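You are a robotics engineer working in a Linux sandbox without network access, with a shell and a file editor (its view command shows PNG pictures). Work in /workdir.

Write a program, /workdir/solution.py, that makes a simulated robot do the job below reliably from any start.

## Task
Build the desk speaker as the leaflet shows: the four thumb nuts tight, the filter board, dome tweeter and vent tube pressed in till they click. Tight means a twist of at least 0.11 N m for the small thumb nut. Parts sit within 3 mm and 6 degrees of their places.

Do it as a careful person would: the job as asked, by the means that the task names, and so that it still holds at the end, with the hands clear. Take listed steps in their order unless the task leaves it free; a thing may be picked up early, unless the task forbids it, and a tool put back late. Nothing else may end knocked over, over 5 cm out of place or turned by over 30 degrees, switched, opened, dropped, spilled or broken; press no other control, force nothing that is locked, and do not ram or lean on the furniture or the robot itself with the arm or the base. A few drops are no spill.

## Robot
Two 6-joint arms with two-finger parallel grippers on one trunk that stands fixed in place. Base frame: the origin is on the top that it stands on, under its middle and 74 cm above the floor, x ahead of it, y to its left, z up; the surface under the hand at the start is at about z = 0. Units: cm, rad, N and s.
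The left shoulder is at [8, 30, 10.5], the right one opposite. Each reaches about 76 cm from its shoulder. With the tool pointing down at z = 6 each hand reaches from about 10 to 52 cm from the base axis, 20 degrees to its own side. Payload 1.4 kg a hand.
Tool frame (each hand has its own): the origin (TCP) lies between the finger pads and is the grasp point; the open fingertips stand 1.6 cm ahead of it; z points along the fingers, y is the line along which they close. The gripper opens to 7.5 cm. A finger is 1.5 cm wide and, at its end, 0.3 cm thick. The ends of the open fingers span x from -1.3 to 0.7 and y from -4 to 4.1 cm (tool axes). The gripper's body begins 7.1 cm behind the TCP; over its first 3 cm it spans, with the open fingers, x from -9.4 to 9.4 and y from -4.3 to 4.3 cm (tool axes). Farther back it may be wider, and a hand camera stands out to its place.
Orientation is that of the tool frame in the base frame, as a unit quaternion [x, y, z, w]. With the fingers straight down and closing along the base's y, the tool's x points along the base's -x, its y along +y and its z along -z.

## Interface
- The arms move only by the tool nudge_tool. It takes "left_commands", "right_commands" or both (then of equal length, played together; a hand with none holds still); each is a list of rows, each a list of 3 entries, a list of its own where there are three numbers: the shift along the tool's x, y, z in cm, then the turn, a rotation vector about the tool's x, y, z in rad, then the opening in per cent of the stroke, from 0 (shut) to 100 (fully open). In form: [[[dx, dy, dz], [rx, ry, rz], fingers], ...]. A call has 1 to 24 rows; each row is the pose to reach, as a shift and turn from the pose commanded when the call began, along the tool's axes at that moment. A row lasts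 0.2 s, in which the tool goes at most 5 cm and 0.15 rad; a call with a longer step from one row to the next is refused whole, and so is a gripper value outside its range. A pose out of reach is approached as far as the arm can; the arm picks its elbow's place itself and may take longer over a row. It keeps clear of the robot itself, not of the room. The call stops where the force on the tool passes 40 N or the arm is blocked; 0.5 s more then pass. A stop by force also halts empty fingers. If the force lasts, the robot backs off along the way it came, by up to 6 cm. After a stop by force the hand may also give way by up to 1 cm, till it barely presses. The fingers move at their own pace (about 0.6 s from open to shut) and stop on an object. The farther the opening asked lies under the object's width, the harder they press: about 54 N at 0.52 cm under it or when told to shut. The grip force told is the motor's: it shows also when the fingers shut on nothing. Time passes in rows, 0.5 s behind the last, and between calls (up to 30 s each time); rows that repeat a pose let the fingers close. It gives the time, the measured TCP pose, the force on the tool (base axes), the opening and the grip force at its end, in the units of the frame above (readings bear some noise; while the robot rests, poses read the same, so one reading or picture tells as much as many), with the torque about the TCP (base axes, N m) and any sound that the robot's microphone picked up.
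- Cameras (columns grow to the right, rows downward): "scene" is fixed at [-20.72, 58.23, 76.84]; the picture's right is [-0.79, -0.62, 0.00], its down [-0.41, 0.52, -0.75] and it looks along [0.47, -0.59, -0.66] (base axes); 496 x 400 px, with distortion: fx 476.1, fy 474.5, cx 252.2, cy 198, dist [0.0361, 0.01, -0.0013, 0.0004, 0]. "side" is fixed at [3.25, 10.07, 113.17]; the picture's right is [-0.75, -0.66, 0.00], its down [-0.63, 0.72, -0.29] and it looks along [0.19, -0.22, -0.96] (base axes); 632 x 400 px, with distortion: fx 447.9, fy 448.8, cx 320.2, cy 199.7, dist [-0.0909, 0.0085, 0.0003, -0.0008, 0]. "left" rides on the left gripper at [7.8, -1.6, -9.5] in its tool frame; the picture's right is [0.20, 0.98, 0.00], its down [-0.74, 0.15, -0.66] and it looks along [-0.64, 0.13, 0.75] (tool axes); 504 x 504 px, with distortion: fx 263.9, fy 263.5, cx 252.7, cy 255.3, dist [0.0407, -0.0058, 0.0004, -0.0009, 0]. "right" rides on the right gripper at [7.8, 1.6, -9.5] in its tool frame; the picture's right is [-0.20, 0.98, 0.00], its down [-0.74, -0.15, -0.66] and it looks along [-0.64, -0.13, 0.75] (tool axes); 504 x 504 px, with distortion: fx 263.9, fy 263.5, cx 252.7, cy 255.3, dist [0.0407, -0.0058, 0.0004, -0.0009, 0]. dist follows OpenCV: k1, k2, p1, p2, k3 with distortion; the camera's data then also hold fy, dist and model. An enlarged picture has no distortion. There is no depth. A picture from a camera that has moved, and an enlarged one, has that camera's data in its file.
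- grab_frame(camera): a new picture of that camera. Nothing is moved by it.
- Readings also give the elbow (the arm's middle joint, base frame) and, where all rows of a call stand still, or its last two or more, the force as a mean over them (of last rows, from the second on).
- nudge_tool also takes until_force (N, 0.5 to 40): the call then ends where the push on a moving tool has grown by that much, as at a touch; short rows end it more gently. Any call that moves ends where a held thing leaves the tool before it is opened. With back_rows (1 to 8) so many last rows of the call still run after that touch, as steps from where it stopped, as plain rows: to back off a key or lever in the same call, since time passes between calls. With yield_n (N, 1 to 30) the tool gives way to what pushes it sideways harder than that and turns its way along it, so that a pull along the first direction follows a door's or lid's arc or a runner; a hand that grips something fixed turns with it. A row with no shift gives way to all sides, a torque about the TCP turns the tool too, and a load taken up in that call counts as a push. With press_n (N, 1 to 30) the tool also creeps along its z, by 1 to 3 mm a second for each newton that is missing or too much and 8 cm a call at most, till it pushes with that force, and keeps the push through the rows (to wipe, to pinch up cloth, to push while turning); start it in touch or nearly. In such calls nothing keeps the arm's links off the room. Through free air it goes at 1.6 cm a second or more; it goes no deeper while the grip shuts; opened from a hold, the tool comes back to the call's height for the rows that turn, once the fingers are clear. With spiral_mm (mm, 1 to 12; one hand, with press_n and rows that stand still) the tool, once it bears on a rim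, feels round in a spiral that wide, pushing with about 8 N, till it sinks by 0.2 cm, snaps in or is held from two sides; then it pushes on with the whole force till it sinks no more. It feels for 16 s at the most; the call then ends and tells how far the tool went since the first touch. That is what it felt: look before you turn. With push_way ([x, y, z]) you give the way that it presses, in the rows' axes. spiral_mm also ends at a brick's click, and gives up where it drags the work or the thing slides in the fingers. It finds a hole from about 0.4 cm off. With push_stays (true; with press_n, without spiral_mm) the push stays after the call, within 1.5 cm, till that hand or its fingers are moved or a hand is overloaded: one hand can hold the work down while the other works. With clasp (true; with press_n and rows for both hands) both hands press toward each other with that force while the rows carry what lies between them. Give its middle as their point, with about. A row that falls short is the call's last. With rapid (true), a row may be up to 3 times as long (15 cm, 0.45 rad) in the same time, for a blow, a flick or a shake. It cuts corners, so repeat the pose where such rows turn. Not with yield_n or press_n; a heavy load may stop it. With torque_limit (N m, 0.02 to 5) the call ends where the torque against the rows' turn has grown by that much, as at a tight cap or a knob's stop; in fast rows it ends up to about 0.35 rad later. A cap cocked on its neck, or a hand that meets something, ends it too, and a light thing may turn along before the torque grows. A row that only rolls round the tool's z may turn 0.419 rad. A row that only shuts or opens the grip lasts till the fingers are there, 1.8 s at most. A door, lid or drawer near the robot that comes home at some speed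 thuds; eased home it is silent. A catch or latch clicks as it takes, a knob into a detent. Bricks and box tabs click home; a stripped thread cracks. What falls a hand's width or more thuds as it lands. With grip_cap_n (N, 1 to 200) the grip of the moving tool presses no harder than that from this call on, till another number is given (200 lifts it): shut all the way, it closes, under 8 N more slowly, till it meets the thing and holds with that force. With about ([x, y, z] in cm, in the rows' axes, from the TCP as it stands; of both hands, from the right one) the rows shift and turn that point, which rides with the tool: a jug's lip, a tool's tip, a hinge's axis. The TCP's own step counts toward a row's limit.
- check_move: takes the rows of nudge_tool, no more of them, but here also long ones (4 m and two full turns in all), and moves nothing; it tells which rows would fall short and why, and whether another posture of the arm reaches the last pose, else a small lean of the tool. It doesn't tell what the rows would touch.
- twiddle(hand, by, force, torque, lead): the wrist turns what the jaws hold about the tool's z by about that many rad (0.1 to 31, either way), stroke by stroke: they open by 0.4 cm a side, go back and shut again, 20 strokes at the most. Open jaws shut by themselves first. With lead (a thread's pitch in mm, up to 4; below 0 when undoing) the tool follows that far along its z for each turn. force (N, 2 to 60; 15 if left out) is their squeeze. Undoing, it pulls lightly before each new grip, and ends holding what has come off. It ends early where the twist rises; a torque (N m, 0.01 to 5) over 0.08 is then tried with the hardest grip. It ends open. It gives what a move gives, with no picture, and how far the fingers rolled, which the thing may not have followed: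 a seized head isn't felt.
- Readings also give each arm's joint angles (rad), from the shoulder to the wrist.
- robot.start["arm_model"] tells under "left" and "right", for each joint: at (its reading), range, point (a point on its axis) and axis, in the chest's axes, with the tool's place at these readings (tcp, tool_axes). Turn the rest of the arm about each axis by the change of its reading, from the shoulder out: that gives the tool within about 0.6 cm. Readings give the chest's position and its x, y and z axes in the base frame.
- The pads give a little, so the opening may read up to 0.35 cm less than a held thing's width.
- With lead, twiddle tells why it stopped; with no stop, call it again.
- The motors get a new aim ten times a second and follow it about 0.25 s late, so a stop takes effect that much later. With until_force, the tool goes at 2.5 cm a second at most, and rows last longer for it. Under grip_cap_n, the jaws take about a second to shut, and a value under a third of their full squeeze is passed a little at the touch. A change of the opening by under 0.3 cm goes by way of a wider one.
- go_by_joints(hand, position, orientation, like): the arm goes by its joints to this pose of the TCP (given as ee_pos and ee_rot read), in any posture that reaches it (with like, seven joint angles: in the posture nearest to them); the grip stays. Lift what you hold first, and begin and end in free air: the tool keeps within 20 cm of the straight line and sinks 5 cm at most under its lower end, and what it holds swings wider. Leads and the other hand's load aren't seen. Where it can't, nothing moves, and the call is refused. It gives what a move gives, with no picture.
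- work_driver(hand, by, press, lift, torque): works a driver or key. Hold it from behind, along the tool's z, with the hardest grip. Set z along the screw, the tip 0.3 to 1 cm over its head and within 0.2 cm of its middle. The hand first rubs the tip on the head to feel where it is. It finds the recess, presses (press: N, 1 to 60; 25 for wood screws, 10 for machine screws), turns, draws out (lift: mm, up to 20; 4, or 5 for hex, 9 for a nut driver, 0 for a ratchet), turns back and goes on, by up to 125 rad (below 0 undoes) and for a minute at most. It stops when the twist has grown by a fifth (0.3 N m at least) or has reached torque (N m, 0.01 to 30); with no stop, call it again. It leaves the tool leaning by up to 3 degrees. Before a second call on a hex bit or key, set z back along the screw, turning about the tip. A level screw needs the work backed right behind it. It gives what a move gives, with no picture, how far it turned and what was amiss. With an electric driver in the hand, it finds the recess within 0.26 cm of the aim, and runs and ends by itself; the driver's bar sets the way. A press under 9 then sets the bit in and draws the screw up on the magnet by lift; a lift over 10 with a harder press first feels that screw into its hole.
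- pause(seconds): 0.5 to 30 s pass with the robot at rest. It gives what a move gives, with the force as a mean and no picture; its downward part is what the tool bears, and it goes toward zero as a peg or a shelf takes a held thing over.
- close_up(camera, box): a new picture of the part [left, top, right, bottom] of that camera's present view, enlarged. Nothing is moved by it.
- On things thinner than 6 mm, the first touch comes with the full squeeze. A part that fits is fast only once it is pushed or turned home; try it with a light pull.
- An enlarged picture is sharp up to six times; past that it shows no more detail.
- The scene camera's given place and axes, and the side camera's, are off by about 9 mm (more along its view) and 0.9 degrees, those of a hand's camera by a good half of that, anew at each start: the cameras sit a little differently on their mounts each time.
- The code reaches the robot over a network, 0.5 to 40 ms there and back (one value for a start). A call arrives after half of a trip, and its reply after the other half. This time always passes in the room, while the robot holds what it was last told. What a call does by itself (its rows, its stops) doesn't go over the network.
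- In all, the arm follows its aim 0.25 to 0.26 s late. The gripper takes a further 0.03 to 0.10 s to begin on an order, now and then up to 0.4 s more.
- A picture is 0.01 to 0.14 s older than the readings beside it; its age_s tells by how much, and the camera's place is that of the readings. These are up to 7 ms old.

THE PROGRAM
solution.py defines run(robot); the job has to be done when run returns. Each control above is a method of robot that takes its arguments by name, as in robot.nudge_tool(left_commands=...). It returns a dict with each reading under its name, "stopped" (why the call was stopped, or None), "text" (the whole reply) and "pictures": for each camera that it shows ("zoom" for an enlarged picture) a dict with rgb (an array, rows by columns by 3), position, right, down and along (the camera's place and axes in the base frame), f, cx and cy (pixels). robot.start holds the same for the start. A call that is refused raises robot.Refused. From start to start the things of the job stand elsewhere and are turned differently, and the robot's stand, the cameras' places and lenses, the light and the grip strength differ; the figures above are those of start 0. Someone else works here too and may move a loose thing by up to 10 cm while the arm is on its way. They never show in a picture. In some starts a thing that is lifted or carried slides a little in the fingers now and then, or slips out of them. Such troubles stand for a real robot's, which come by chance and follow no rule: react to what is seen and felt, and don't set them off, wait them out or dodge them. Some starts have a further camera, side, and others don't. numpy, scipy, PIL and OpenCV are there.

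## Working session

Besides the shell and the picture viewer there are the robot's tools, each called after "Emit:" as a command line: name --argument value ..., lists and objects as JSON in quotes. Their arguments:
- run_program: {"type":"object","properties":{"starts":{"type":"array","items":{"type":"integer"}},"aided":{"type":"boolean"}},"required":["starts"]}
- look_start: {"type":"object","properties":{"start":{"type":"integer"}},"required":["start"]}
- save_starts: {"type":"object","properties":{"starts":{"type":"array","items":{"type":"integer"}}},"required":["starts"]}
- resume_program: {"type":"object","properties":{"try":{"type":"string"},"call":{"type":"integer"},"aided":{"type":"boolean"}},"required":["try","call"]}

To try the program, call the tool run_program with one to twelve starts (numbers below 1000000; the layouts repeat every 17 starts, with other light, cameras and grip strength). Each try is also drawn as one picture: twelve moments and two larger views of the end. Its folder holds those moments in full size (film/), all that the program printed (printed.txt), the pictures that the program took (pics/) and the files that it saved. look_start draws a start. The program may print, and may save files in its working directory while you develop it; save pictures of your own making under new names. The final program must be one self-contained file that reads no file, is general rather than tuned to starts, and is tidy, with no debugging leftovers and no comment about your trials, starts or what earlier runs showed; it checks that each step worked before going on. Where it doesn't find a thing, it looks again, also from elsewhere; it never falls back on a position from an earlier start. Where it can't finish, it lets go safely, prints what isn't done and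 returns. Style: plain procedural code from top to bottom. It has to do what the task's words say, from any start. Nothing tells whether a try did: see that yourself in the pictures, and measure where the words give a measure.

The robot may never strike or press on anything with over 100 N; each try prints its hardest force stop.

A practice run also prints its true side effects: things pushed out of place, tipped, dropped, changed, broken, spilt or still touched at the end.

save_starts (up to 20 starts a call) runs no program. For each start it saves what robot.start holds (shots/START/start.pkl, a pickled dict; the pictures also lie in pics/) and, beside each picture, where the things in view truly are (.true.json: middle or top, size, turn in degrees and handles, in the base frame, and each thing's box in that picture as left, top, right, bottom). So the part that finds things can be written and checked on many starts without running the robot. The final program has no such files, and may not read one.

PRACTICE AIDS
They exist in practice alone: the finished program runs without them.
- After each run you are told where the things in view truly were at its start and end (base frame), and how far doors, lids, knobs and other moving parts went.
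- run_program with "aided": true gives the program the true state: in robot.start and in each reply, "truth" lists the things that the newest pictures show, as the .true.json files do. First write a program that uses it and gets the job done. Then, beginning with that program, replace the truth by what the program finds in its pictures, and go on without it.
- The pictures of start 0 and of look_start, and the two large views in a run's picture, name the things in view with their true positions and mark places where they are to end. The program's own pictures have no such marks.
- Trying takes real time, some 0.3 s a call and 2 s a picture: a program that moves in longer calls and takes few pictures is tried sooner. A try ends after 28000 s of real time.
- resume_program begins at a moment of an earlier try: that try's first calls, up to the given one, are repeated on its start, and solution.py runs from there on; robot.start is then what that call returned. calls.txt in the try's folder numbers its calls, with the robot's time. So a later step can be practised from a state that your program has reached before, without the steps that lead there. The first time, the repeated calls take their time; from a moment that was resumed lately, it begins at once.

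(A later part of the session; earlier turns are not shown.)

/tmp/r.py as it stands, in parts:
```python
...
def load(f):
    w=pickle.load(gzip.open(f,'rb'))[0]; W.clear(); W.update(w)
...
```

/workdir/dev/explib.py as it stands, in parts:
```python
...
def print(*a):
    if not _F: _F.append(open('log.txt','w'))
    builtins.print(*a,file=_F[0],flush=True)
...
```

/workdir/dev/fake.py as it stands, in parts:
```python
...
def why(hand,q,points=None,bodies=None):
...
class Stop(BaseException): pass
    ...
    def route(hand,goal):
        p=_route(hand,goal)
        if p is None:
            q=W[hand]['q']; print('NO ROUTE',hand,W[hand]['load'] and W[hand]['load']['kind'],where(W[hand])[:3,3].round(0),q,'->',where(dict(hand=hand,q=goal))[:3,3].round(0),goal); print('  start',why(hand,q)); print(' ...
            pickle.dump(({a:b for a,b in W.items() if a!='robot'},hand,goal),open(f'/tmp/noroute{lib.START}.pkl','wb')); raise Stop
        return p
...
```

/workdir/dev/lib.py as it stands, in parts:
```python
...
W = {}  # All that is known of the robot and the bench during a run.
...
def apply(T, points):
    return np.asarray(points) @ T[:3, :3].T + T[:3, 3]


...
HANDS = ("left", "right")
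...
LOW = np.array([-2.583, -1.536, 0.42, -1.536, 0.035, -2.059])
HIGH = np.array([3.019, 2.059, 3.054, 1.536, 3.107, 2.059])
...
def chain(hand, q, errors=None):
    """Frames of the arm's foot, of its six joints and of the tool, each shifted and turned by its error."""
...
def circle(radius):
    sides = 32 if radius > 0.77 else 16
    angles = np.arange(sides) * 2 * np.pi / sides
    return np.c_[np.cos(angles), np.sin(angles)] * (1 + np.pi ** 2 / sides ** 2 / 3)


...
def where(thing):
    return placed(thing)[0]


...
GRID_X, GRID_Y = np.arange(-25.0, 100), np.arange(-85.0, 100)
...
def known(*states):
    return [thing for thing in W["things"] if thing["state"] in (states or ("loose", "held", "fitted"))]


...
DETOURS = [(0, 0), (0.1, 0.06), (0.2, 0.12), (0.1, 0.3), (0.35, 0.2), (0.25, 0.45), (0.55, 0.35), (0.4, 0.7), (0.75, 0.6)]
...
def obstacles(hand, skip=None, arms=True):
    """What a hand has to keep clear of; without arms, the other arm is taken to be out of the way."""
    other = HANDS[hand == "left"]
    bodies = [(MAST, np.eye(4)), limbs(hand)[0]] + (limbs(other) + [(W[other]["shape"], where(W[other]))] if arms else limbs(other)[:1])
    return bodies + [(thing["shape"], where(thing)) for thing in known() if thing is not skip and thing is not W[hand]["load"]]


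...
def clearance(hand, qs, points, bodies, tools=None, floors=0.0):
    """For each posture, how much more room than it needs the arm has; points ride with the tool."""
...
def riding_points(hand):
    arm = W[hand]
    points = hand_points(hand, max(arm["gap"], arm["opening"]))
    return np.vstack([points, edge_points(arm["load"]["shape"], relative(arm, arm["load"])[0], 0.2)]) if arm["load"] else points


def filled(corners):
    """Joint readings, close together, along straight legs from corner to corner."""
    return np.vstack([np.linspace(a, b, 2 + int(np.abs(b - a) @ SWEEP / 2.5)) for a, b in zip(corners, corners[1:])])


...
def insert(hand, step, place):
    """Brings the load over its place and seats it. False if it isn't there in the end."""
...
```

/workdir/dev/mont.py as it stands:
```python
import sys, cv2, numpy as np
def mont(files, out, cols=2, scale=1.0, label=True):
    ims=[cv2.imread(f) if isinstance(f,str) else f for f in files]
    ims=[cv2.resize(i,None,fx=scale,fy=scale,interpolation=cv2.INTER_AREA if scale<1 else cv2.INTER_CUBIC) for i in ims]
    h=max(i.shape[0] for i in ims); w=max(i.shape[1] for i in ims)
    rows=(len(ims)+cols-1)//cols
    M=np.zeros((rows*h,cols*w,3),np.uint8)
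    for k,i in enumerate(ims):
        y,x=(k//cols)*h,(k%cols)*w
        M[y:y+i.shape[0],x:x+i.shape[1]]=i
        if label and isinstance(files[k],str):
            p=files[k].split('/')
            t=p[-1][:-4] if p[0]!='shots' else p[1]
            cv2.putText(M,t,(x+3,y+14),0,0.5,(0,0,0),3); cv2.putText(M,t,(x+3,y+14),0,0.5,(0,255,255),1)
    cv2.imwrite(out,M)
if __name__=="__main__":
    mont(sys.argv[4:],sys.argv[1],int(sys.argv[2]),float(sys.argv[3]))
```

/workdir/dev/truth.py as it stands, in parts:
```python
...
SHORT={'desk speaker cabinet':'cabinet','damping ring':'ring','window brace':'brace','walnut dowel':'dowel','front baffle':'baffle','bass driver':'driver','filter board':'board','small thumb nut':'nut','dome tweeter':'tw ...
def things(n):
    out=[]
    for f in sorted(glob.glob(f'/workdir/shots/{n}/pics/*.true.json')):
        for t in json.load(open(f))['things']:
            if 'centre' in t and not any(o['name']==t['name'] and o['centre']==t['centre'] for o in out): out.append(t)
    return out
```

```bash
cd /workdir; cat src/9job.py; cat dev/devlib.py dev/go.sh dev/build.py dev/sum.sh
```

```text
# ---------------------------------------------------------------- the job

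# The leaflet's steps: the part, what it goes on, its place there, the heights above that place from which it is
# lowered and at which the fit begins, and the force that seats it.
STEPS = [("board", "cabinet", (6.2, 0, 1.2), 7.0, 0.38, 14), ("ring", "cabinet", (-4.6, 0, 1.2), 7.0, 2.0, 8),
         ("brace", "cabinet", (1.8, 0, 1.2), 7.0, 6.0, 8),
         *[("dowel", "cabinet", (10.3 * a, 5.8 * b, 5.4), 3.0, 1.8, 6) for a, b in CORNERS],
         ("baffle", "cabinet", (0, 0, 7.2), 2.5, 1.2, 10), ("driver", "baffle", (-4.6, 0, -2.42), 5.5, 1.4, 8),
         *[("nut", "baffle", (-4.6 + 3.32 * a, 3.32 * b, 2.1), 1.9, 0.5, 3) for a, b in CORNERS],
         ("tube", "baffle", (6.2, -3.4, -2.4), 4.6, 3.6, 14), ("tweeter", "baffle", (6.2, 2.7, -0.6), 2.8, 1.8, 14)]
CLICKING = ("board", "tube", "tweeter")
# For the nuts: the fingers' opening between strokes, the turn in rad down to the seat, and the twist in N m that has to be felt.
NUT_OPENING, THREAD, TIGHT = 3.8, 38.5, 0.2
# Parts without a chamfer can be tipped in, a corner first: that corner, the lean toward it and how far it starts inside.
TIPPING = {"board": ((2, 2.8), (0.07, 0.05), 0.3), "brace": ((0.45, 5.75), (0.17, 0.035), 0.3),
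           "tube": ((1.06, 1.06), (0.1, 0.1), 0.22), "tweeter": ((1.2, 1.2), (0.1, 0.1), 0.22)}


def look_at_work(view, shifts=(0,)):
    """Fits the speaker in a picture, if need be where it has been moved to. Tells whether it was seen."""
    seen = sight(view, work(), 0.4, shifts)
    for thing in known("fitted") + [one("cabinet")]:
        if thing is not work() and thing["kind"] in LANDMARKS:
            sight(view, thing)
    return seen


def find_work(hand):
    """Makes sure of where the speaker stands."""
    return any(look_at_work(snap(name), (0.1, 1, 5)) for name in [hand] + [name for name in W["cameras"] if name not in HANDS])


def misfit(job):
    """Shift and turn of the part from its place."""
    return untwist(inv(job["place"]) @ relative(job["host"], job["thing"])[0])


def aim(job, height, sideways=(0, 0), turn=(0, 0, 0), pivot=(0, 0)):
    """The tool's pose with the part turned about a point of its foot, and that point so high over its place."""
    mouth = where(job["host"]) @ job["place"] @ at(*np.add(pivot, sideways), height)
    return tool_for(job["hand"], mouth @ twist((0, 0, 0, *turn)) @ inv(at(*pivot, 0)))


def inspect(job):
    """Looks at the part in the fingers and at where it is to go. False if the part is gone."""
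    view = snap(job["hand"], around(job["thing"], 1.5))
    look_at_work(view)
    return check_load(job["hand"], view)


def drop_in(job, off):
    """Lowers the part straight onto its hole."""
    hand, entry = job["hand"], job["entry"]
    settle(hand, aim(job, entry + 0.3, off), relative(W[hand], job["thing"])[0][:3, 3], 0.07)
    shift(hand, aim(job, entry - 0.8, off), 0.25)


def tip_in(job):
    """Dips a corner of the part into its hole, slides it against the far side and rights the part there."""
    hand, entry, (corner, lean, inset) = job["hand"], job["entry"], TIPPING[job["thing"]["kind"]]
    points, bodies, ways = hand_points(hand, W[hand]["gap"]), obstacles(hand), []
    for side in np.array(CORNERS):
        turn, pivot = np.array([-side[1] * lean[1], side[0] * lean[0], 0]), side * corner
        script = [(0.4, -inset, 1), (-0.8, -inset, 1), (-0.8, 0.7, 1), (-0.95, 0.5, -0.1), (-1.1, 0, 0)]
        tools = [aim(job, entry + height, side * push, turn * share, pivot) for height, push, share in script]
        qs = [readings_for(hand, T) for T in tools]
        room = min(10 * min(joint_room(q) for q in qs), clearance(hand, qs[:1], points, bodies, tools[:1])[0], 0.5)
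        ways.append((room + W["rng"].uniform(0, 0.15), tools))
    tools = max(ways, key=lambda way: way[0])[1]
    land(hand, tools[0])
    poses = [as_read(hand, T) for T in tools]
    nudge(hand, [T for a, b, count in zip(poses, poses[1:], (5, 7, 9, 3)) for T in between(a, b, count)])


def enter(job, attempt):
    """Starts the part in its hole. False if it stays on the rim or is gone."""
    hand, entry = job["hand"], job["entry"]
    land(hand, aim(job, entry + 0.6))
    if not inspect(job):
        return False
    if job["thing"]["kind"] in TIPPING and attempt % 3:
        tip_in(job)
    else:
        drop_in(job, W["rng"].normal(0, 0.025 * min(attempt, 5), 2))
    off = misfit(job)
    note("ENTER", job["thing"]["kind"], attempt, off[:3] - (0, 0, entry), np.degrees(off[3:]))  #DEV
    depth = 0.5 if job["thing"]["kind"] == "brace" else min(0.3, 0.55 * entry)
    return off[2] < entry - depth and np.linalg.norm(off[:2]) < 0.3


def push(job, force):
    """Pushes the part down until it bears with that force, and eases off."""
    hand = job["hand"]
    if not shift(hand, aim(job, -0.3 - force / 7), 0.5, until_force=force)["stopped"]:
        shift(hand, aim(job, misfit(job)[2]))
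    note("PUSH", job["thing"]["kind"], force, misfit(job)[:3], np.degrees(misfit(job)[3:]))  #DEV


def is_home(job):
    if job["thing"]["kind"] in CLICKING:
        return W["clicks"] > job["clicks"]
    return misfit(job)[2] < 0.3


def push_home(job):
    """Pushes the part until it is seated; where the fingertips may be in the way, it takes a higher grip."""
    hand, thing = job["hand"], job["thing"]
    for share in (1, 1.6, 2.1):
        if share > 2 and misfit(job)[2] < 0.6:
            before = relative(job["host"], thing)[0]
            set_fingers(hand, thing["way"]["width"] + 0.5)
            shift(hand, at(0, 0, 0.3) @ where(W[hand]), 0.2)
            set_fingers(hand, 0)
            put(thing, W[hand], inv(where(W[hand])) @ where(job["host"]) @ before, [0.05, 0.05, 0.1, 0.01, 0.01, 0.01])
        push(job, share * job["force"])
        if is_home(job):
            return True
        if not inspect(job):
            return False
        if is_home(job):
            return True
    return False


def insert(hand, step, place):
    """Brings the load over its place and seats it. False if it isn't there in the end."""
    kind, host, _, high, entry, force = step
    job = dict(hand=hand, thing=W[hand]["load"], host=one(host), place=place, entry=entry, force=force, clicks=W["clicks"])
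    for _ in range(3):
        above = aim(job, high)
        if not travel(hand, readings_for(hand, above)) or not find_work(hand) or not check_load(hand):
            return False
        if np.linalg.norm(aim(job, high)[:3, 3] - above[:3, 3]) < 1:
            break
    if high - entry > 2:
        land(hand, aim(job, high))
    for attempt in range(7):
        if enter(job, attempt) and push_home(job):
            let_go(hand, job["host"], place, [0.03, 0.03, 0.2, 0.005, 0.005, 0.01], "fitted", high)
            seen = look(hand, job["thing"])
            note("PLACED", kind, seen, misfit(job)[:3], truth_place(job["thing"]))  #DEV
            if seen is False and kind not in CLICKING:
                lose(job["thing"])
            return job["thing"]["state"] == "fitted"
        if not W[hand]["load"]:
            return False
        shift(hand, aim(job, entry + 0.6, misfit(job)[:2]), 0.6)
    shift(hand, aim(job, high))
    return False


def nut_tool(turning, angle, height=0.0):
    """The tool's pose with its fingertips round a nut, just over the driver's rim, turned clockwise by an angle."""
    return where(one("baffle")) @ turning["seat"] @ at(0, 0, height, -angle) @ grip_pose((0, 0, 0.6, 0), turning["tilt"], 0)


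def widest_swing(nut, seat):
    """The hand and tilt that can turn a nut farthest in one stroke, with the angles at which that begins and ends."""
    angles, offers = np.arange(96) * np.pi / 24, []
    for hand in HANDS:
        points, bodies = hand_points(hand, NUT_OPENING), obstacles(hand, nut, arms=False)
        for tilt in TILTS[np.abs(TILTS) < 0.6]:
            turning = dict(hand=hand, tilt=tilt, seat=seat, nut=nut)
            tools = np.array([nut_tool(turning, angle) for angle in angles[:48]])
            qs = np.array([rough_readings(hand, T) for T in tools])
            good = np.array([joint_room(q) > 0.06 for q in qs])
            if good.any():
                good[good] = clearance(hand, qs[good], points, bodies, tools[good]) > 0
            for arc in np.split(angles, np.nonzero(~np.tile(good, 2))[0]):
                arc = arc[1:]
                entries = [a for a in arc if joint_room(rough_readings(hand, nut_tool(turning, a, 2.4))) > 0.04]
                if len(arc) > 4 and entries:
                    merit = len(arc) - 12 * abs(tilt) + (hand == W["working"]) - 8 * nut["failed"].count((hand, (None, tilt, 0)))
                    offers.append((merit, dict(turning, first=arc[0], last=arc[-1], angle=entries[len(entries) // 2])))
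    return max(offers, key=lambda offer: offer[0])[1] if offers else None


def stroke(turning, first, last, grip):
    """Goes back with open fingers, grips the nut and turns it, pressing lightly. Returns the twist then felt, or None."""
    hand = turning["hand"]
    back, forth = (np.linspace(a, b, 2 + int(abs(b - a) / 0.42)) for a, b in ((turning["angle"], first), (first, last)))
    poses = [as_read(hand, nut_tool(turning, a)) for a in [*back, first]] + [as_read(hand, nut_tool(turning, a, -0.15)) for a in forth[1:]]
    reply = nudge(hand, [W[hand]["aimed"]] + poses[1:], [NUT_OPENING] * len(back) + [0] * len(forth), rapid=True, grip_cap_n=grip)
    turning["angle"] = last
    note("STROKE", f"{last - first:.2f}", grip, reply[hand + "_moment"], apply(inv(nut_tool(turning, last)) @ where(W[hand]), (0, 0, 1.6)))  #DEV
    return reply[hand + "_moment"][2] if reply["whole"] and W[hand]["gap"] > 1.4 else None


def run_down(turning):
    """Spins a nut down with a light grip, then tightens it with a firm one; the fingers slip before the thread is harmed."""
    nut, first, last, firm = turning["nut"], turning["first"], turning["last"], 0
    for _ in range(90):
        if nut["to go"] > 0:
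            felt = stroke(turning, first, min(last, first + nut["to go"] + 0.5), 22)
            nut["to go"] -= last - first
        else:
            felt = stroke(turning, (first + last) / 2 - 0.3, (first + last) / 2 + 0.3, 42)
            firm += 1
            nut["tight"] = nut["tight"] + 1 if felt and felt > TIGHT else nut["tight"]
            nut["to go"] = 4 if firm % 3 == 0 and not nut["tight"] else 0
        if felt is None or nut["tight"] >= 2 or firm > 13:
            break


def tighten(nut, seat):
    """Screws down a nut that rests on its stud. True when it lies on the driver's rim and has been felt to be tight."""
    nut.update({"to go": THREAD, "tight": 0, "failed": []})
    for _ in range(4):
        turning = widest_swing(nut, seat)
        if turning is None:
            return False
        hand = turning["hand"]
        note("SWING", hand, turning["tilt"], turning["last"] - turning["first"])  #DEV
        nut["failed"].append((hand, (None, turning["tilt"], 0)))
        use(hand)
        W[hand]["opening"] = NUT_OPENING
        if not travel(hand, readings_for(hand, nut_tool(turning, turning["angle"], 2.4))) or not find_work(hand):
            continue
        if look(hand, nut, 1.5) is False:
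            lose(nut)
            return False
        for height in (1.6, 0.1):
            land(hand, nut_tool(turning, turning["angle"], height))
            view = snap(hand, around(nut, 1.5))
            look_at_work(view)
            sight(view, nut)
        run_down(turning)
        set_fingers(hand, NUT_OPENING, grip_cap_n=200)
        rise(hand, 2.4)
        put(nut, one("baffle"), seat, [0.03, 0.03, 0.3, 0.005, 0.005, 0.01])
        view = snap(hand, around(nut, 2.0))
        look_at_work(view)
        sight(view, nut)
        raised = (inv(seat) @ relative(one("baffle"), nut)[0])[2, 3]
        note("TIGHTENED", nut["tight"], raised, truth_place(nut))  #DEV
        if nut["tight"] >= 2 and raised < 0.3:
            return True
        nut.update({"to go": max(nut["to go"], THREAD * raised / 0.5), "tight": 0})
    return False


def do_step(step):
    """Fetches a part and fits it, beginning anew where that fails."""
    kind, host = step[0], one(step[1])
    overlook()
    for _ in range(12):
        if not survey(lambda: host["state"] != "missing" and any(thing["kind"] == kind for thing in known("loose"))):
            return False
        goal = where(host) @ at(*step[2])
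        for thing in sorted((thing for thing in known("loose") if thing["kind"] == kind),
                            key=lambda thing: np.linalg.norm(where(thing)[:3, 3] - goal[:3, 3]) + 15 * len(thing["failed"])):
            way = plan(thing, goal, step[3])
            note("PLAN", kind, way and (way["hand"], GRIPS[kind].index(way["way"][0]), round(np.degrees(way["way"][1])), way["way"][2], way["final"], round(float(way["cost"]), 2)))  #DEV
            if way:
                break
        else:
            return False
        hand, place = way["hand"], inv(where(host)) @ way["goal"]
        if take(thing, way) and (insert(hand, step, place) if way["final"] else set_down(hand, way["goal"])):
            if way["final"] and (kind != "nut" or tighten(thing, at(*step[2]) @ at(0, 0, -0.5))):
                return True
            if thing["state"] == "fitted":
                return False
        elif W[hand]["load"] and not put_away(hand):
            return False
    return False


def get_ready(robot):
    """Calibrates and finds the parts. A thing moved meanwhile would pass for a fault of the arms, so then it starts over."""
    for _ in range(3):
        begin(robot)
        calibrate()
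        if not W["disturbed"]:
            break
    survey(lambda: not known("missing"), 8)


def clear_hands():
    """Puts down whatever is still held and lifts the hands away."""
    for hand in HANDS:
        if W[hand]["load"] and not put_away(hand):
            print("The", W[hand]["load"]["kind"], "is still in the", hand, "hand: there is no safe place for it within reach.")
    use(None)


def run(robot):
    done = 0
    try:
        if resumed(robot): done = W["step"]  #DEV
        if not DEV["resume"]: get_ready(robot)  #DEV
        get_ready(robot)  #FINAL
        while done < len(STEPS) and do_step(STEPS[done]):  #FINAL
        while done < min(len(STEPS), DEV["stop"]) and (done in DEV["skip"].get(START, ()) or checkpoint(done) or do_step(STEPS[done]) or go_on(done)):  #DEV
            done += 1
        clear_hands()
    except (robot.Refused, np.linalg.LinAlgError) as error:
        print("Stopped:", error)
        note("FAILED", "exception", __import__("traceback").format_exc())  #DEV
        clear_hands()
    finally:  #DEV
        note_end()  #DEV
    print("The speaker is built." if done == len(STEPS) else "Not done: " + ", ".join(step[0] for step in STEPS[done:]) + ".")
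import builtins, time, pickle, os, gzip
np.set_printoptions(precision=2, suppress=True, linewidth=200)
DEV = dict(file=None, calls=[], n=0, pics=0, truth={}, save=True, t0=time.time(), cpu0=time.process_time(), max_calls=1300, max_pics=420, max_cpu=700, max_wall=2700)
class Budget(BaseException): pass
SHORT={'desk speaker cabinet':'cabinet','damping ring':'ring','window brace':'brace','walnut dowel':'dowel','front baffle':'baffle','bass driver':'driver','filter board':'board','small thumb nut':'nut','dome tweeter':'tweeter','bass vent tube':'tube'}
def note(*a):
    if DEV['file'] is None: DEV['file'] = open('log.txt', 'w')
    builtins.print(f"[{DEV['n']}]", *a, file=DEV['file'], flush=True)
def truth_error(thing):
    L = [t for t in DEV['truth'] or [] if SHORT.get(t['name']) == thing['kind'] and 'centre' in t]
    if not L: return ''
    T = where(thing); c = apply(T, thing['shape']['middle'])
    t = min(L, key=lambda t: np.linalg.norm(c - t['centre']))
    return f"err {c - t['centre']} tilt {t['tilt']}"
def note_found(thing):
    T = where(thing); note('FOUND', thing['kind'], T[:3, 3], f"yaw {np.degrees(np.arctan2(T[1,0],T[0,0])):.0f}", truth_error(thing))
START = int(os.getcwd().split('start')[-1]) if 'start' in os.getcwd() else -1
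DEV['skip'] = {}; DEV['fits'] = []
def note_fit(view, thing, T, best, blur, cov, others):
    keep_fit(dict(n=DEV['n'], pic=view['pic'], camera=view['camera']['name'], balance=view['balance'], kind=thing['kind'], state=thing.get('state'), body=thing['shape'], T=T, cov=cov, others=others, fitted=best[1], share=best[0]))
    d = untwist(inv(T) @ best[1])
    note('fit', view['camera']['name'], f"pic{view.get('pic')}", thing['kind'], thing.get('state', ''), f"share {best[0]:.2f} col {best[3]:.2f} blur {blur:.1f} d", d[:3], np.degrees(d[3:]).round(1))
    view.setdefault('fits', []).append((thing['shape'], best[1], scene_of(view, thing), best[0]))
    if DEV['save'] and view['focal'][0] > 280 and view['camera']['name'] in HANDS: cv2.imwrite(f"f{view['pic']:03d}.jpg", overlay(view))
def overlay(view):
    img = np.clip(view['smooth'][:, :, ::-1], 0, 255).astype(np.uint8).copy()
    for body, T, others, s in view.get('fits', []):
        for u in outline(view, body, T, others, 900)[1]: cv2.circle(img, tuple(np.round(u * 16).astype(int).tolist()), 9, (255, 0, 255) if s > .4 else (0, 0, 255), -1, cv2.LINE_AA, 4)
    return img
def note_call(name, arguments, reply):
    DEV['n'] += 1
    if DEV['n'] > DEV['max_calls'] or DEV['pics'] > DEV['max_pics'] or time.process_time() - DEV['cpu0'] > DEV['max_cpu'] or time.time() - DEV['t0'] > DEV['max_wall']: raise Budget()
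    if reply.get('truth'): DEV['truth'] = reply['truth'] if isinstance(reply['truth'], list) else reply['truth']['things']
    DEV['all'].update({t['name']: t for t in DEV['truth'] or []})
    DEV['pics'] += len(reply.get('pictures') or {})
    keep = {k: v for k, v in reply.items() if k != 'pictures'}
    keep['pictures'] = {c: {a: b for a, b in p.items() if a != 'rgb'} for c, p in (reply.get('pictures') or {}).items()}
    DEV['calls'].append((name, arguments, keep))
    if 'time' in reply:
        h = arguments.get('hand') or ('left' if 'left_commands' in arguments else 'right')
        extra = {k: v for k, v in arguments.items() if not k.endswith('commands') and k != 'hand'}
        odd = [l for l in reply['text'].split('\n') if not l.startswith(('time', 'left', 'right', 'chest', 'stopped')) or 'reach' in l]
        note(name, h, f"t={reply['time']:.1f} rows {len(arguments.get(h + '_commands', []))}", extra or '', 'at', where(W[h])[:3, 3], 'lag', (W[h]['aimed'] @ twist(np.r_[tuple(arguments[h + '_commands'][-1][:2])]))[:3, 3] - reply[h + '_ee_pos'] if name == 'nudge_tool' else '', 'F', reply[h + '_ft_force'], 'gap', reply[h + '_finger_gap'], reply[h + '_grasp_force'], (reply['stopped'] or '')[:62], *odd)
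def note_end():
    pickle.dump(DEV['calls'], open('calls.pkl', 'wb')); pickle.dump(DEV['fits'], open('fits.pkl', 'wb'))
    for t in known(): note('end', t['kind'], t['state'], where(t)[:3, 3], truth_error(t))
    note('rss', __import__('resource').getrusage(0).ru_maxrss // 1024, 'cpu', time.process_time(), 'pics', DEV['pics'], 'wall', time.time() - DEV['t0'])
DEV['stop'] = 99; DEV['resume'] = None
def checkpoint(k):
    W['step'] = k; note('CHECKPOINT step', k, 'call', DEV['n'], f"cpu {time.process_time() - DEV['cpu0']:.0f} wall {time.time() - DEV['t0']:.0f}")
    pickle.dump(({a: b for a, b in W.items() if a != 'robot'}, DEV['n'], DEV['pics'], DEV['all']), gzip.open(f'ck{k}.pkl', 'wb', 1))
def resumed(robot):
    if not DEV['resume']: return False
    w, DEV['n'], DEV['pics'], DEV['all'] = pickle.load(gzip.open(DEV['resume'], 'rb')); W.clear(); W.update(w, robot=robot)
    W.setdefault('clicks', 0)
    for t in W['things']: t.setdefault('failed', [])
    for t in W['things']: t['shape'] = SHAPES['empty holder' if t['kind'] == 'holder' and t['state'] != 'missing' else t['kind']]
    return True
def truth_place(thing):
    """true place of the thing in the true cabinet's frame"""
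    L = [t for t in DEV['truth'] or [] if SHORT.get(t['name']) == thing['kind'] and 'centre' in t]; c = DEV['all'].get('desk speaker cabinet')
    if not L or not c: return ''
    C = at(*c['centre'][:2], 0, np.radians(c['yaw'])); m = apply(inv(where(one('cabinet'))) @ where(thing), thing['shape']['middle'])
    t = min(L, key=lambda t: np.linalg.norm(apply(inv(C), t['centre']) - m))
    return f"TRUE in cabinet {apply(inv(C), t['centre'])} foot {t['foot_top_z']} yaw {t['yaw'] - c['yaw']:.0f} tilt {t['tilt']} cabinet {c['centre']} {c['yaw']}"
DEV['all'] = {}

def keep_fit(f):
    names = {id(b): k for k, b in SHAPES.items()}; names.update({id(b): k for k, b in enumerate(LIMBS)}); names[id(MAST)] = 'MAST'
    for h in HANDS: names[id(W[h]['shape'])] = (h, W[h]['drawn'])
    f['body'] = names.get(id(f['body']), f['kind']); f['others'] = [(names.get(id(b)), T) for b, T in f['others']]; DEV['fits'].append(f)
def body_of(k): return gripper_shape(*k) if isinstance(k, tuple) else MAST if k == 'MAST' else LIMBS[k] if isinstance(k, int) else SHAPES[k]
def go_on(k):
    note('FAILED', k, STEPS[k][0]); return STEPS[k][0] not in ('baffle', 'driver') and not W['left']['load'] and not W['right']['load']
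#!/bin/bash
# go.sh [stop] [resume pickle]  -> dev build
echo "DEV['stop']=${1:-99}; DEV['resume']='$2'" > /tmp/opt.py
cd /workdir && python3 dev/build.py dev /tmp/opt.py ${@:3}
import sys,glob,re
mode=sys.argv[1] if len(sys.argv)>1 else 'dev'
parts=[open(f).read().rstrip('\n') for f in sorted(glob.glob('/workdir/src/*.py'))]
if mode!='final': parts.insert(1,open('/workdir/dev/devlib.py').read())
parts+=[open(f).read() for f in sys.argv[2:]]
s='\n\n\n'.join(parts)+'\n'
s=''.join(l for l in s.splitlines(True) if not l.rstrip().endswith('#DEV' if mode=='final' else '#FINAL')).replace('  #FINAL','')
compile(s,'solution.py','exec')
open('/workdir/dev/lib.py' if mode=='lib' else '/workdir/solution.py','w').write(s)
#!/bin/bash
# sum.sh NNN : one line per start
for d in $(ls -d /workdir/runs/$1_start* | sort -V); do python3 - $d <<'P'
import sys,re
L=open(sys.argv[1]+'/log.txt').read().split('\n'); out=[]; t=0
for l in L:
    w=l.split()
    if len(w)<2: continue
    m=re.search(r' t=([\d.]+)',l); t=m.group(1) if m else t
    k=w[1]
    if k=='CHECKPOINT': out.append('|'+w[3]+':')
    elif k=='PLAN': out.append('NOPLAN' if w[3]=='None' else w[3][2]+w[5].strip(',')+('>' if 'False' in l else ''))
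    elif k=='ENTER': out.append('e')
    elif k=='PUSH': out.append('p')
    elif k=='SWING': out.append(f'[{w[2][0]}{float(w[3])*57.3:.0f} {float(w[4]):.1f}]')
    elif k=='STROKE' and w[3]=='42': out.append('t')
    elif k=='TIGHTENED': out.append('T' if int(w[2])>=2 and float(w[3])<.3 else '(loose)')
    elif k=='explore': out.append('*')
    elif k=='pause': out.append('BEGIN ')
    elif k=='PLACED': out.append({'True':'+','None':'?','False':'X'}[w[3]])
    elif k in('lost','dropped','SLID','FAILED','MOVED','WRONG','PUTAWAY'): out.append(f' {k}({w[2]}) ')
    elif 'no route' in l and out[-1:]!=['~']: out.append('~')
    elif k=='rss': out.append(f' || t={t} calls {w[0]} rss {w[2]} cpu {float(w[4]):.0f} wall {float(w[8]):.0f}')
    if 'thud' in l: out.append(' THUD ')
    if 'crack' in l: out.append(' CRACK ')
print(sys.argv[1].split('start')[-1],''.join(out))
P
done
```

```bash
cd /workdir; cat dev/fake.py; cat /tmp/t1.py /tmp/t2.py /tmp/p.py /tmp/r.py
```

```text
# A kinematic stand-in for smoke tests: no physics, sightings always succeed without changing anything.
import sys,pickle,gzip,time; sys.path.insert(0,'/workdir/dev')
import lib; from lib import *
lib.DEV['file']=sys.stdout; lib.DEV['save']=False; lib.DEV['max_pics']=lib.DEV['max_calls']=10**6
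class Fake:
    class Refused(Exception): pass
    def __init__(s,start): s.start=start; s.t=0; s.C={}; s.gap={}; s.rows=0
    def sync(s):
        for h in HANDS: s.C[h]=chain(h,W[h]['q'])[-1]; s.gap[h]=W[h]['gap']; W[h]['aimed']=s.C[h].copy()
    def reply(s,text=''):
        r=dict(time=s.t,text='time\n'+text,stopped=None,pictures={})
        for h in HANDS:
            r.update({h+'_ee_pos':s.C[h][:3,3],h+'_joint angles':np.insert(joint_angles(h,s.C[h]),2,0),h+'_finger_gap':s.gap[h],h+'_grasp_force':0,h+'_ft_force':[0,0,0],h+'_moment':[0,0,.3]})
        return r
    def pause(s,seconds):
        if not s.C:
            for h in HANDS: s.C[h]=chain(h,np.delete(np.array(s.start[h+'_joint angles'],float),2))[-1]; s.gap[h]=7.5
        return s.reply()
    def nudge_tool(s,left_commands=None,right_commands=None,**o):
        h='left' if left_commands else 'right'; rows=left_commands or right_commands; assert len(rows)<=24
        prev=np.eye(4); k=3 if o.get('rapid') else 1
        for r in rows:
            T=twist(np.r_[r[0],r[1]]); d=untwist(inv(prev)@T); prev=T; assert 0<=r[2]<=100
            assert np.linalg.norm(d[:3])<=5*k and np.linalg.norm(d[3:])<=.15*k,d
            q=joint_angles(h,s.C[h]@T)
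            if joint_room(q)<-0.01: print('!!! beyond limits',h,q)
        s.C[h]=s.C[h]@T; s.t+=.2*len(rows)+.5; s.gap[h]=r[2]*.075 or s.width
        return s.reply('heard: snap' if 'until_force' in o else '')
    width=1.7
def blind():
    lib.snap=lambda *a:dict(); lib.sight=lambda *a,**k:True; lib.observe=lambda *a:None
    lib.check_load=lambda *a:True
    _take=lib.take
    def take(thing,way): W['robot'].width=way['width']-.1; return _take(thing,way)
    lib.take=take
def from_ck(f):
    w=pickle.load(gzip.open(f,'rb'))[0]; W.clear(); W.update(w); W.setdefault('disturbed',False); W['robot']=Fake(None); W['robot'].sync(); blind()
    for t in W['things']: t['shape']=SHAPES['empty holder' if t['kind']=='holder' and t['state']!='missing' else t['kind']]; t['failed']=[]
def why(hand,q,points=None,bodies=None):
    points=riding_points(hand) if points is None else points; bodies=bodies or obstacles(hand)
    fr=chain(hand,q+W['x'][W[hand]['states'][OFFSET]]); rid=np.c_[apply(fr[-1],points[:,:3]),points[:,3]]; balls=arm_points(fr); out=[]
    for nm,p,l in(('tool',rid,3),('arm',balls,7)):
        d=distances(p,[],l)-p[:,3]; out.append((d.min(),nm,'tall',p[d.argmin(),:3].round(0)))
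        d=p[:,2]-p[:,3]; out.append((d.min(),nm,'floor',p[d.argmin(),:3].round(0)))
        T0=W['to tall']; W['to tall']=T0*0+99
        for k,b in enumerate(bodies):
            d=distances(p,[b],l)-p[:,3]; out.append((d.min(),nm,next((n for n,s in SHAPES.items() if len(s['points'])==len(b[0]['points'])),k),p[d.argmin(),:3].round(0)))
        W['to tall']=T0
    return [(round(float(o[0]),1),)+o[1:] for o in sorted(out,key=lambda o:o[0])[:2]]
class Stop(BaseException): pass
def stop_at_no_route():
    _route=lib.route
    def route(hand,goal):
        p=_route(hand,goal)
        if p is None:
            q=W[hand]['q']; print('NO ROUTE',hand,W[hand]['load'] and W[hand]['load']['kind'],where(W[hand])[:3,3].round(0),q,'->',where(dict(hand=hand,q=goal))[:3,3].round(0),goal); print('  start',why(hand,q)); print('  goal',why(hand,goal))
            pickle.dump(({a:b for a,b in W.items() if a!='robot'},hand,goal),open(f'/tmp/noroute{lib.START}.pkl','wb')); raise Stop
        return p
    lib.route=route
import sys; sys.path.insert(0,'/workdir/dev')
from fake import *
for s in sys.argv[1:]:
    from_ck(f'/workdir/runs/012_start{s}/ck0.pkl'); lib.DEV['file']=open(f'/tmp/fake{s}.txt','w'); out=[]
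    for k,step in enumerate(STEPS):
        t=time.time(); ok=lib.do_step(step); out.append(f"{step[0][:3]}{'' if ok else '!!'}{time.time()-t:.0f}")
    lib.clear_hands(); print(s,*out,W['robot'].t,flush=True)
import sys; sys.path.insert(0,'/workdir/dev')
from fake import *
stop_at_no_route()
for s in sys.argv[1:]:
    from_ck(f'/workdir/runs/012_start{s}/ck0.pkl'); lib.DEV['file']=open(f'/tmp/fake{s}.txt','w'); out=[]; lib.START=s
    try:
      for k,step in enumerate(STEPS):
        t=time.time(); ok=lib.do_step(step); out.append(f"{step[0][:3]}{'' if ok else '!!'}{time.time()-t:.0f}")
    except Stop: pass
    print(s,*out,W['robot'].t,flush=True)
# offline planner test on the true layouts
import sys,pickle,time; sys.path.insert(0,'/workdir/dev')
import lib; from lib import *
from truth import things, SHORT
lib.DEV['file']=open('/dev/null','w')
class R: pass
JOBS=[("board",6.2,0,1.2,7),("ring",-4.6,0,1.2,7),("brace",1.8,0,1.2,7)]+[("dowel",10.3*a,5.8*b,5.4,3) for a,b in CORNERS]+[("baffle",0,0,7.2,2.5),("driver",-4.6,0,4.78,5.5)]+[("nut",-4.6+3.32*a,3.32*b,8.8,2) for a,b in CORNERS]+[("tube",6.2,-3.4,4.8,4.6),("tweeter",6.2,2.7,6.6,2.8)]
for n in map(int,sys.argv[1:]):
    r=R(); r.start=pickle.load(open(f'/workdir/shots/{n}/start.pkl','rb')); begin(r)
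    for name in W['cameras']:
        v=develop(name,r.start['pictures'][name])
    for t in things(n):
        k=SHORT.get(t['name'])
        if not k: continue
        th=next((x for x in W['things'] if x['kind']==k and x['state']=='missing'),None)
        if th is None: continue
        c=t['centre']; yaw=np.radians(t['yaw'])
        put(th,None,at(c[0],c[1],{'brace':.6,'baffle':1.2}.get(k,0),yaw),[.01]*6); th['state']='loose'
        if k=='brace':
            th['T']=at(c[0],c[1],.6,yaw+np.pi/2*0)
            h=one('holder'); put(h,None,at(c[0],c[1],0,yaw),[.01]*6); h.update(state='loose',shape=SHAPES['empty holder'])
    for name in W['cameras']:
        v=develop(name,r.start['pictures'][name]); note_bench(v,unexplained(v))
    out=[]; t0=time.time()
    for k,x,y,z,h in JOBS:
        th=next((t for t in known('loose') if t['kind']==k),None)
        if th is None: out.append(k[:3]+'?'); continue
        goal=where(one('cabinet'))@at(x,y,z); p=plan(th,goal,h); s=k[:3]+':'
        if p and not p['final']:
            s+=f"{p['hand'][0]}{np.degrees(p['way'][1]):.0f}>"; put(th,None,p['goal'],[.01]*6); p=plan(th,goal,h)
        s+=f"{p['hand'][0]}{np.degrees(p['way'][1]):.0f}"+(f"g{GRIPS[k].index(p['way'][0])}" if len(GRIPS[k])>1 else '') if p else 'FAIL'
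        out.append(s); put(th,one('cabinet'),at(x,y,z),[.01]*6); th['state']='fitted'
    print(n,*out,f"{time.time()-t0:.0f}s",flush=True)
import sys,pickle,gzip; sys.path.insert(0,'/workdir/dev')
import lib; from lib import *
lib.DEV['file']=open('/dev/null','w')
def load(f):
    w=pickle.load(gzip.open(f,'rb'))[0]; W.clear(); W.update(w)
if __name__=='__main__':
  import glob
  ims=[]
  for f in sys.argv[1:]:
    load(f)
    for h in HANDS:
        q=W[h]['q']; print(f,h,q,where(W[h])[:3,3],clearance(h,[q],riding_points(h),obstacles(h)))
    im=np.dstack([W['bare'].reshape(len(GRID_X),-1)*0,W['bare'].reshape(len(GRID_X),-1)*120,W['tall']*5]).astype(np.uint8)
    im[...,0]=(W['to tall']<0)*255
    im=cv2.resize(im[::-1,::-1],None,fx=3,fy=3,interpolation=0); ims.append(im)
  cv2.imwrite('/tmp/a.png',np.hstack(ims))
```

```bash
cd /workdir; cat dev/truth.py; python3 - <<'P'
import sys; sys.path.insert(0,'dev')
from truth import things, SHORT
for n in range(17):
    print(n,[(t['name'],t.get('centre'),t.get('size'),t.get('yaw')) for t in things(n) if t['name'] not in SHORT])
P
python3 dev/mont.py /tmp/a.png 3 1 shots/0/pics/000_scene.png shots/1/pics/000_scene.png shots/2/pics/000_scene.png shots/8/pics/000_scene.png shots/9/pics/000_scene.png shots/13/pics/000_scene.png; ls shots/0 shots/0/pics
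```

```text
import json,glob,numpy as np
SHORT={'desk speaker cabinet':'cabinet','damping ring':'ring','window brace':'brace','walnut dowel':'dowel','front baffle':'baffle','bass driver':'driver','filter board':'board','small thumb nut':'nut','dome tweeter':'tweeter','bass vent tube':'tube'}
def things(n):
    out=[]
    for f in sorted(glob.glob(f'/workdir/shots/{n}/pics/*.true.json')):
        for t in json.load(open(f))['things']:
            if 'centre' in t and not any(o['name']==t['name'] and o['centre']==t['centre'] for o in out): out.append(t)
    return out
0 [('leaflet', [65.9, -2.7, 13.3], [42.0, 19.3, 26.5], -90.0)]
1 []
2 []
3 []
4 []
5 [('leaflet', [66.4, 4.0, 13.3], [42.0, 19.3, 26.5], -90.0)]
6 []
7 []
8 [('leaflet', [65.2, 22.3, 13.3], [42.0, 19.3, 26.5], -88.0)]
9 []
10 []
11 []
12 []
13 []
14 []
15 []
16 [('leaflet', [66.4, 24.0, 13.3], [42.0, 19.3, 26.5], -90.0)]
shots/0:
pics
start.pkl

shots/0/pics:
000_left.json
000_left.png
000_left.true.json
000_right.json
000_right.png
000_right.true.json
000_scene.json
000_scene.png
000_scene.true.json
000_side.json
000_side.png
000_side.true.json
```

View /tmp/a.png

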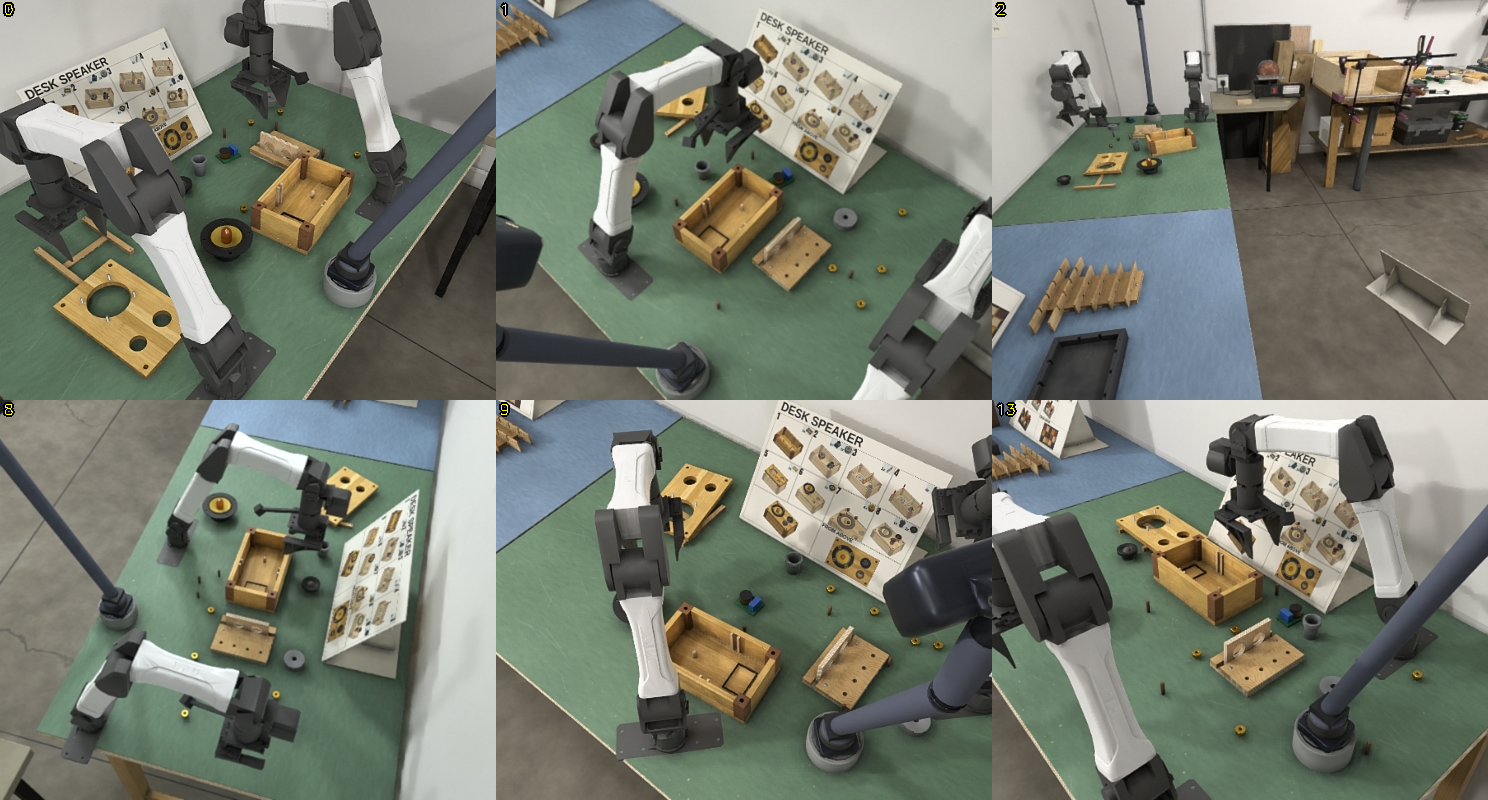

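```bash
cd /workdir; python3 dev/build.py lib; for s in 0 1 8 12; do grep -A2 'NO ROUTE' /tmp/fake$s.txt; done; ls /tmp/noroute*; cat > /tmp/q.py <<'P'
import sys; sys.path.insert(0,'/workdir/dev')
from fake import *
ims=[]
for s in sys.argv[1:]:
    w,hand,goal=pickle.load(open(f'/tmp/noroute{s}.pkl','rb')); W.clear(); W.update(w)
    q=W[hand]['q']; print(s,hand,W[hand]['load'] and W[hand]['load']['kind'],where(W[hand])[:3,3].round(0),q,'->',where(dict(hand=hand,q=goal))[:3,3].round(0),goal); print('  start',why(hand,q)); print('  goal',why(hand,goal))
    o=HANDS[hand=='left']; print('  other',where(W[o])[:3,3],W[o]['q'])
    im=np.dstack([W['bare'].reshape(len(GRID_X),-1)*0,W['bare'].reshape(len(GRID_X),-1)*120,W['tall']*5]).astype(np.uint8)
    im[...,0]=(W['to tall']<0)*255
    im=np.ascontiguousarray(cv2.resize(im[::-1,::-1],None,fx=4,fy=4,interpolation=0))
    px=lambda p:(int((GRID_Y[-1]-p[1])*4),int((GRID_X[-1]-p[0])*4))
    for t in known():
        for p in apply(where(t),t['shape']['points']): cv2.circle(im,px(p),1,(255,255,255),-1)
    for qq,c in((q,(0,255,255)),(goal,(255,255,0))):
        for p in apply(chain(hand,qq)[-1],riding_points(hand)[:,:3]): cv2.circle(im,px(p),1,c,-1)
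    ims.append(im)
cv2.imwrite('/tmp/a.png',np.vstack([np.hstack(ims[:2]),np.hstack(ims[2:4])]))
P
python3 /tmp/q.py 0 1 8 12
```

```text
/tmp/noroute0.pkl
/tmp/noroute1.pkl
/tmp/noroute12.pkl
/tmp/noroute8.pkl
0 right dowel [ 53. -25.   8.] [ 0.21  0.8   0.89  1.41  1.59 -1.61] -> [24. -2. 12.] [ 1.04  0.37  1.37  1.37  1.57 -0.09]
  start [(0.2, 'tool', 'tall', array([ 56., -21.,  14.])), (2.0, 'arm', 'tall', array([ 19., -27.,  21.]))]
  goal [(0.8, 'tool', 'cabinet', array([23., -2.,  8.])), (2.0, 'arm', 'tall', array([ 10., -23.,  24.]))]
  other [28.84 49.46 26.09] [-0.7  -0.17  1.48  1.21  1.57 -0.02]
1 left dowel [51. 28.  8.] [ 0.1   0.76  0.96  1.4   1.45 -1.2 ] -> [42. 24. 12.] [ 0.16  0.4   1.35  1.28  1.57 -0.02]
  start [(0.2, 'tool', 'tall', array([57., 21., 16.])), (2.0, 'arm', 'tall', array([18., 29., 21.]))]
  goal [(0.7, 'tool', 'cabinet', array([42., 24.,  8.])), (2.0, 'arm', 'tall', array([14., 29., 24.]))]
  other [ 35.96 -29.84  26.78] [-0.01 -0.18  1.48  1.23  1.54  0.01]
8 left None [30. 18. 13.] [ 0.48  0.16  1.65  1.33  1.58 -0.06] -> [48. 24.  6.] [ 0.24  0.73  1.11  1.31  1.58 -1.08]
  start [(1.5, 'tool', 'holder', array([31., 20., 10.])), (1.8, 'tool', 'baffle', array([32., 20., 10.]))]
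  goal [(0.4, 'tool', 'tall', array([55., 21., 11.])), (0.6, 'tool', 'tweeter', array([51., 24.,  3.]))]
  other [ 35.94 -29.82  26.43] [-0.   -0.18  1.48  1.2   1.57  0.03]
12 right board [ 50. -21.   7.] [0.23 0.65 1.17 1.17 1.78 1.07] -> [28. 13. 11.] [ 1.1   0.86  0.64  1.36  1.47 -0.25]
  start [(2.0, 'arm', 'tall', array([ 17., -28.,  22.])), (2.0, 'arm', 0, array([ 17., -28.,  22.]))]
  goal [(1.4, 'tool', 'cabinet', array([25., 12.,  7.])), (2.0, 'arm', 'tall', array([ 12., -18.,  20.]))]
  other [28.82 49.4  26.02] [-0.71 -0.16  1.5   1.25  1.57  0.01]
```

View /tmp/a.png

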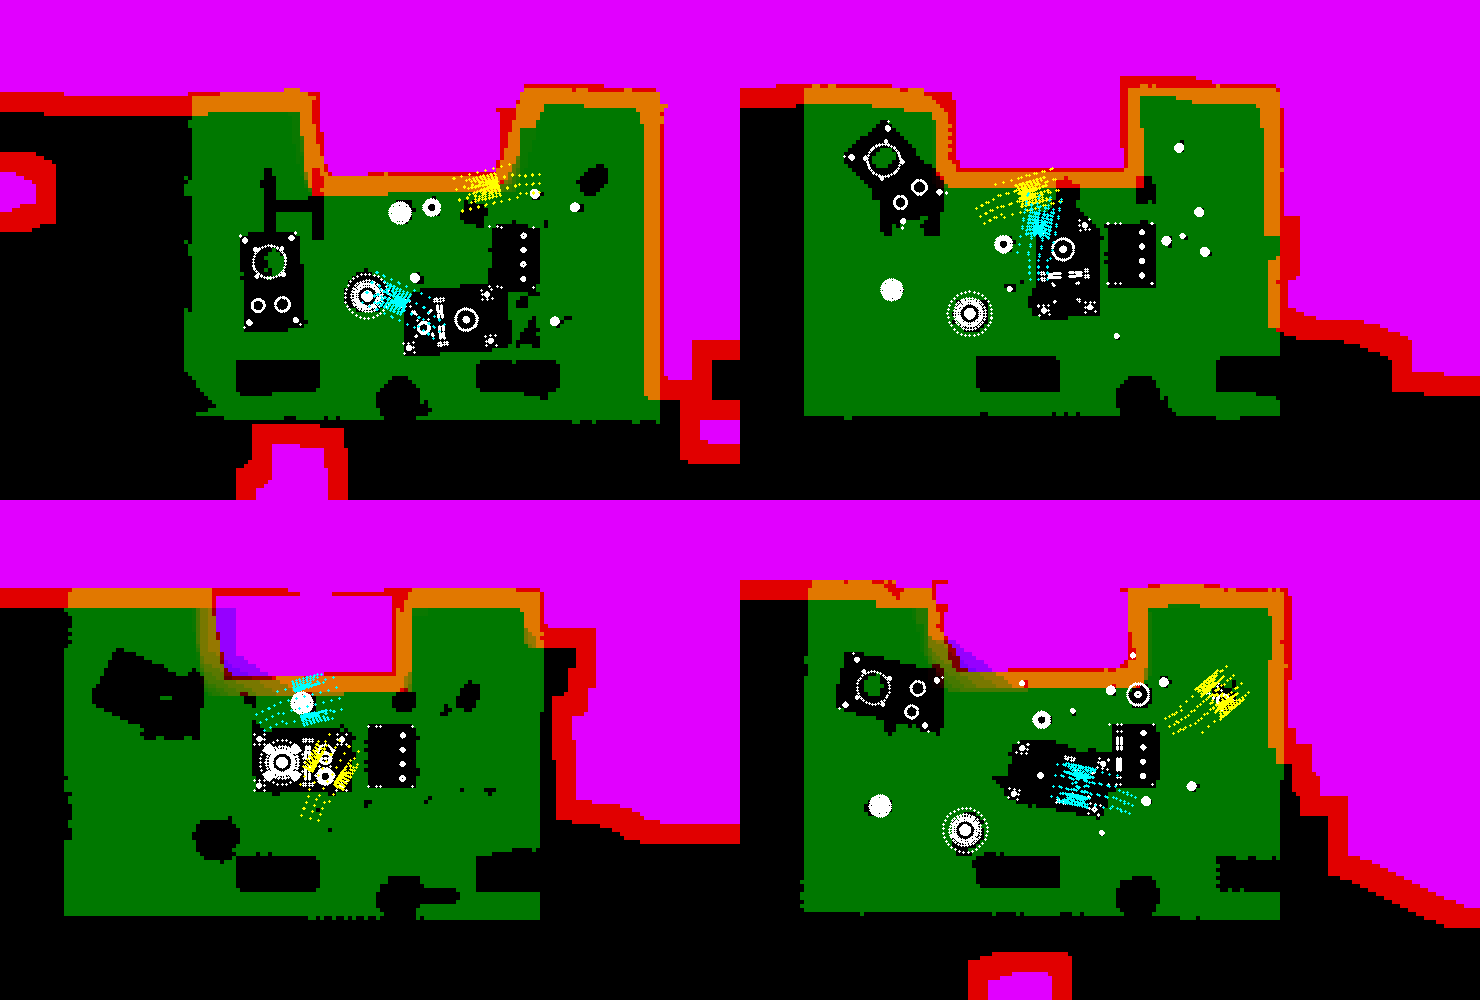

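```bash
cd /workdir; cat > /tmp/q2.py <<'P'
import sys; sys.path.insert(0,'/workdir/dev')
from fake import *
w,hand,goal=pickle.load(open(f'/tmp/noroute12.pkl','rb')); W.clear(); W.update(w)
q=W[hand]['q']
for d in DETOURS[:1]+DETOURS[3:]:
    lift,fold=d; dd=np.array([0, -fold, fold - lift, lift * 0.8, 0, 0])
    P=filled([q,*np.clip([q+dd,goal+dd],LOW+.07,HIGH-.07),goal]); c=clearance(hand,P,riding_points(hand),obstacles(hand)); k=c.argmin(); print(d,len(P),k,c.min(),why(hand,P[k]))
t=time.time(); print(route(hand,goal) is None,time.time()-t)
print(riding_points(hand)[:,:3].min(0),riding_points(hand)[:,:3].max(0), len(riding_points(hand)))
P
python3 /tmp/q2.py
```

```text
(0, 0) 43 33 -0.7142412185668945 [(-0.7, 'tool', 'cabinet', array([30.,  8.,  6.])), (-0.0, 'tool', 'brace', array([35.,  5.,  6.]))]
(0.1, 0.3) 59 57 0.9890316009521485 [(1.0, 'tool', 'cabinet', array([30., 10.,  8.])), (2.0, 'arm', 'tall', array([ 12., -18.,  20.]))]
(0.35, 0.2) 55 54 1.4485931873321534 [(1.4, 'tool', 'cabinet', array([25., 12.,  7.])), (2.0, 'arm', 'tall', array([ 12., -18.,  20.]))]
(0.25, 0.45) 65 63 1.115018653869629 [(1.1, 'tool', 'cabinet', array([30., 10.,  8.])), (2.0, 'arm', 'tall', array([ 12., -18.,  20.]))]
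(0.55, 0.35) 60 59 1.4485931873321534 [(1.4, 'tool', 'cabinet', array([25., 12.,  7.])), (2.0, 'arm', 'tall', array([ 12., -18.,  20.]))]
(0.4, 0.7) 77 75 1.1915290832519532 [(1.2, 'tool', 'cabinet', array([30., 10.,  8.])), (2.0, 'arm', 'tall', array([ 12., -18.,  20.]))]
(0.75, 0.6) 69 68 1.4485931873321534 [(1.4, 'tool', 'cabinet', array([25., 12.,  7.])), (2.0, 'arm', 'tall', array([ 12., -18.,  20.]))]
[0] explore None
True 5.975963830947876
[ -9.4   -4.84 -12.81] [11.48  4.84  3.43] 358
```

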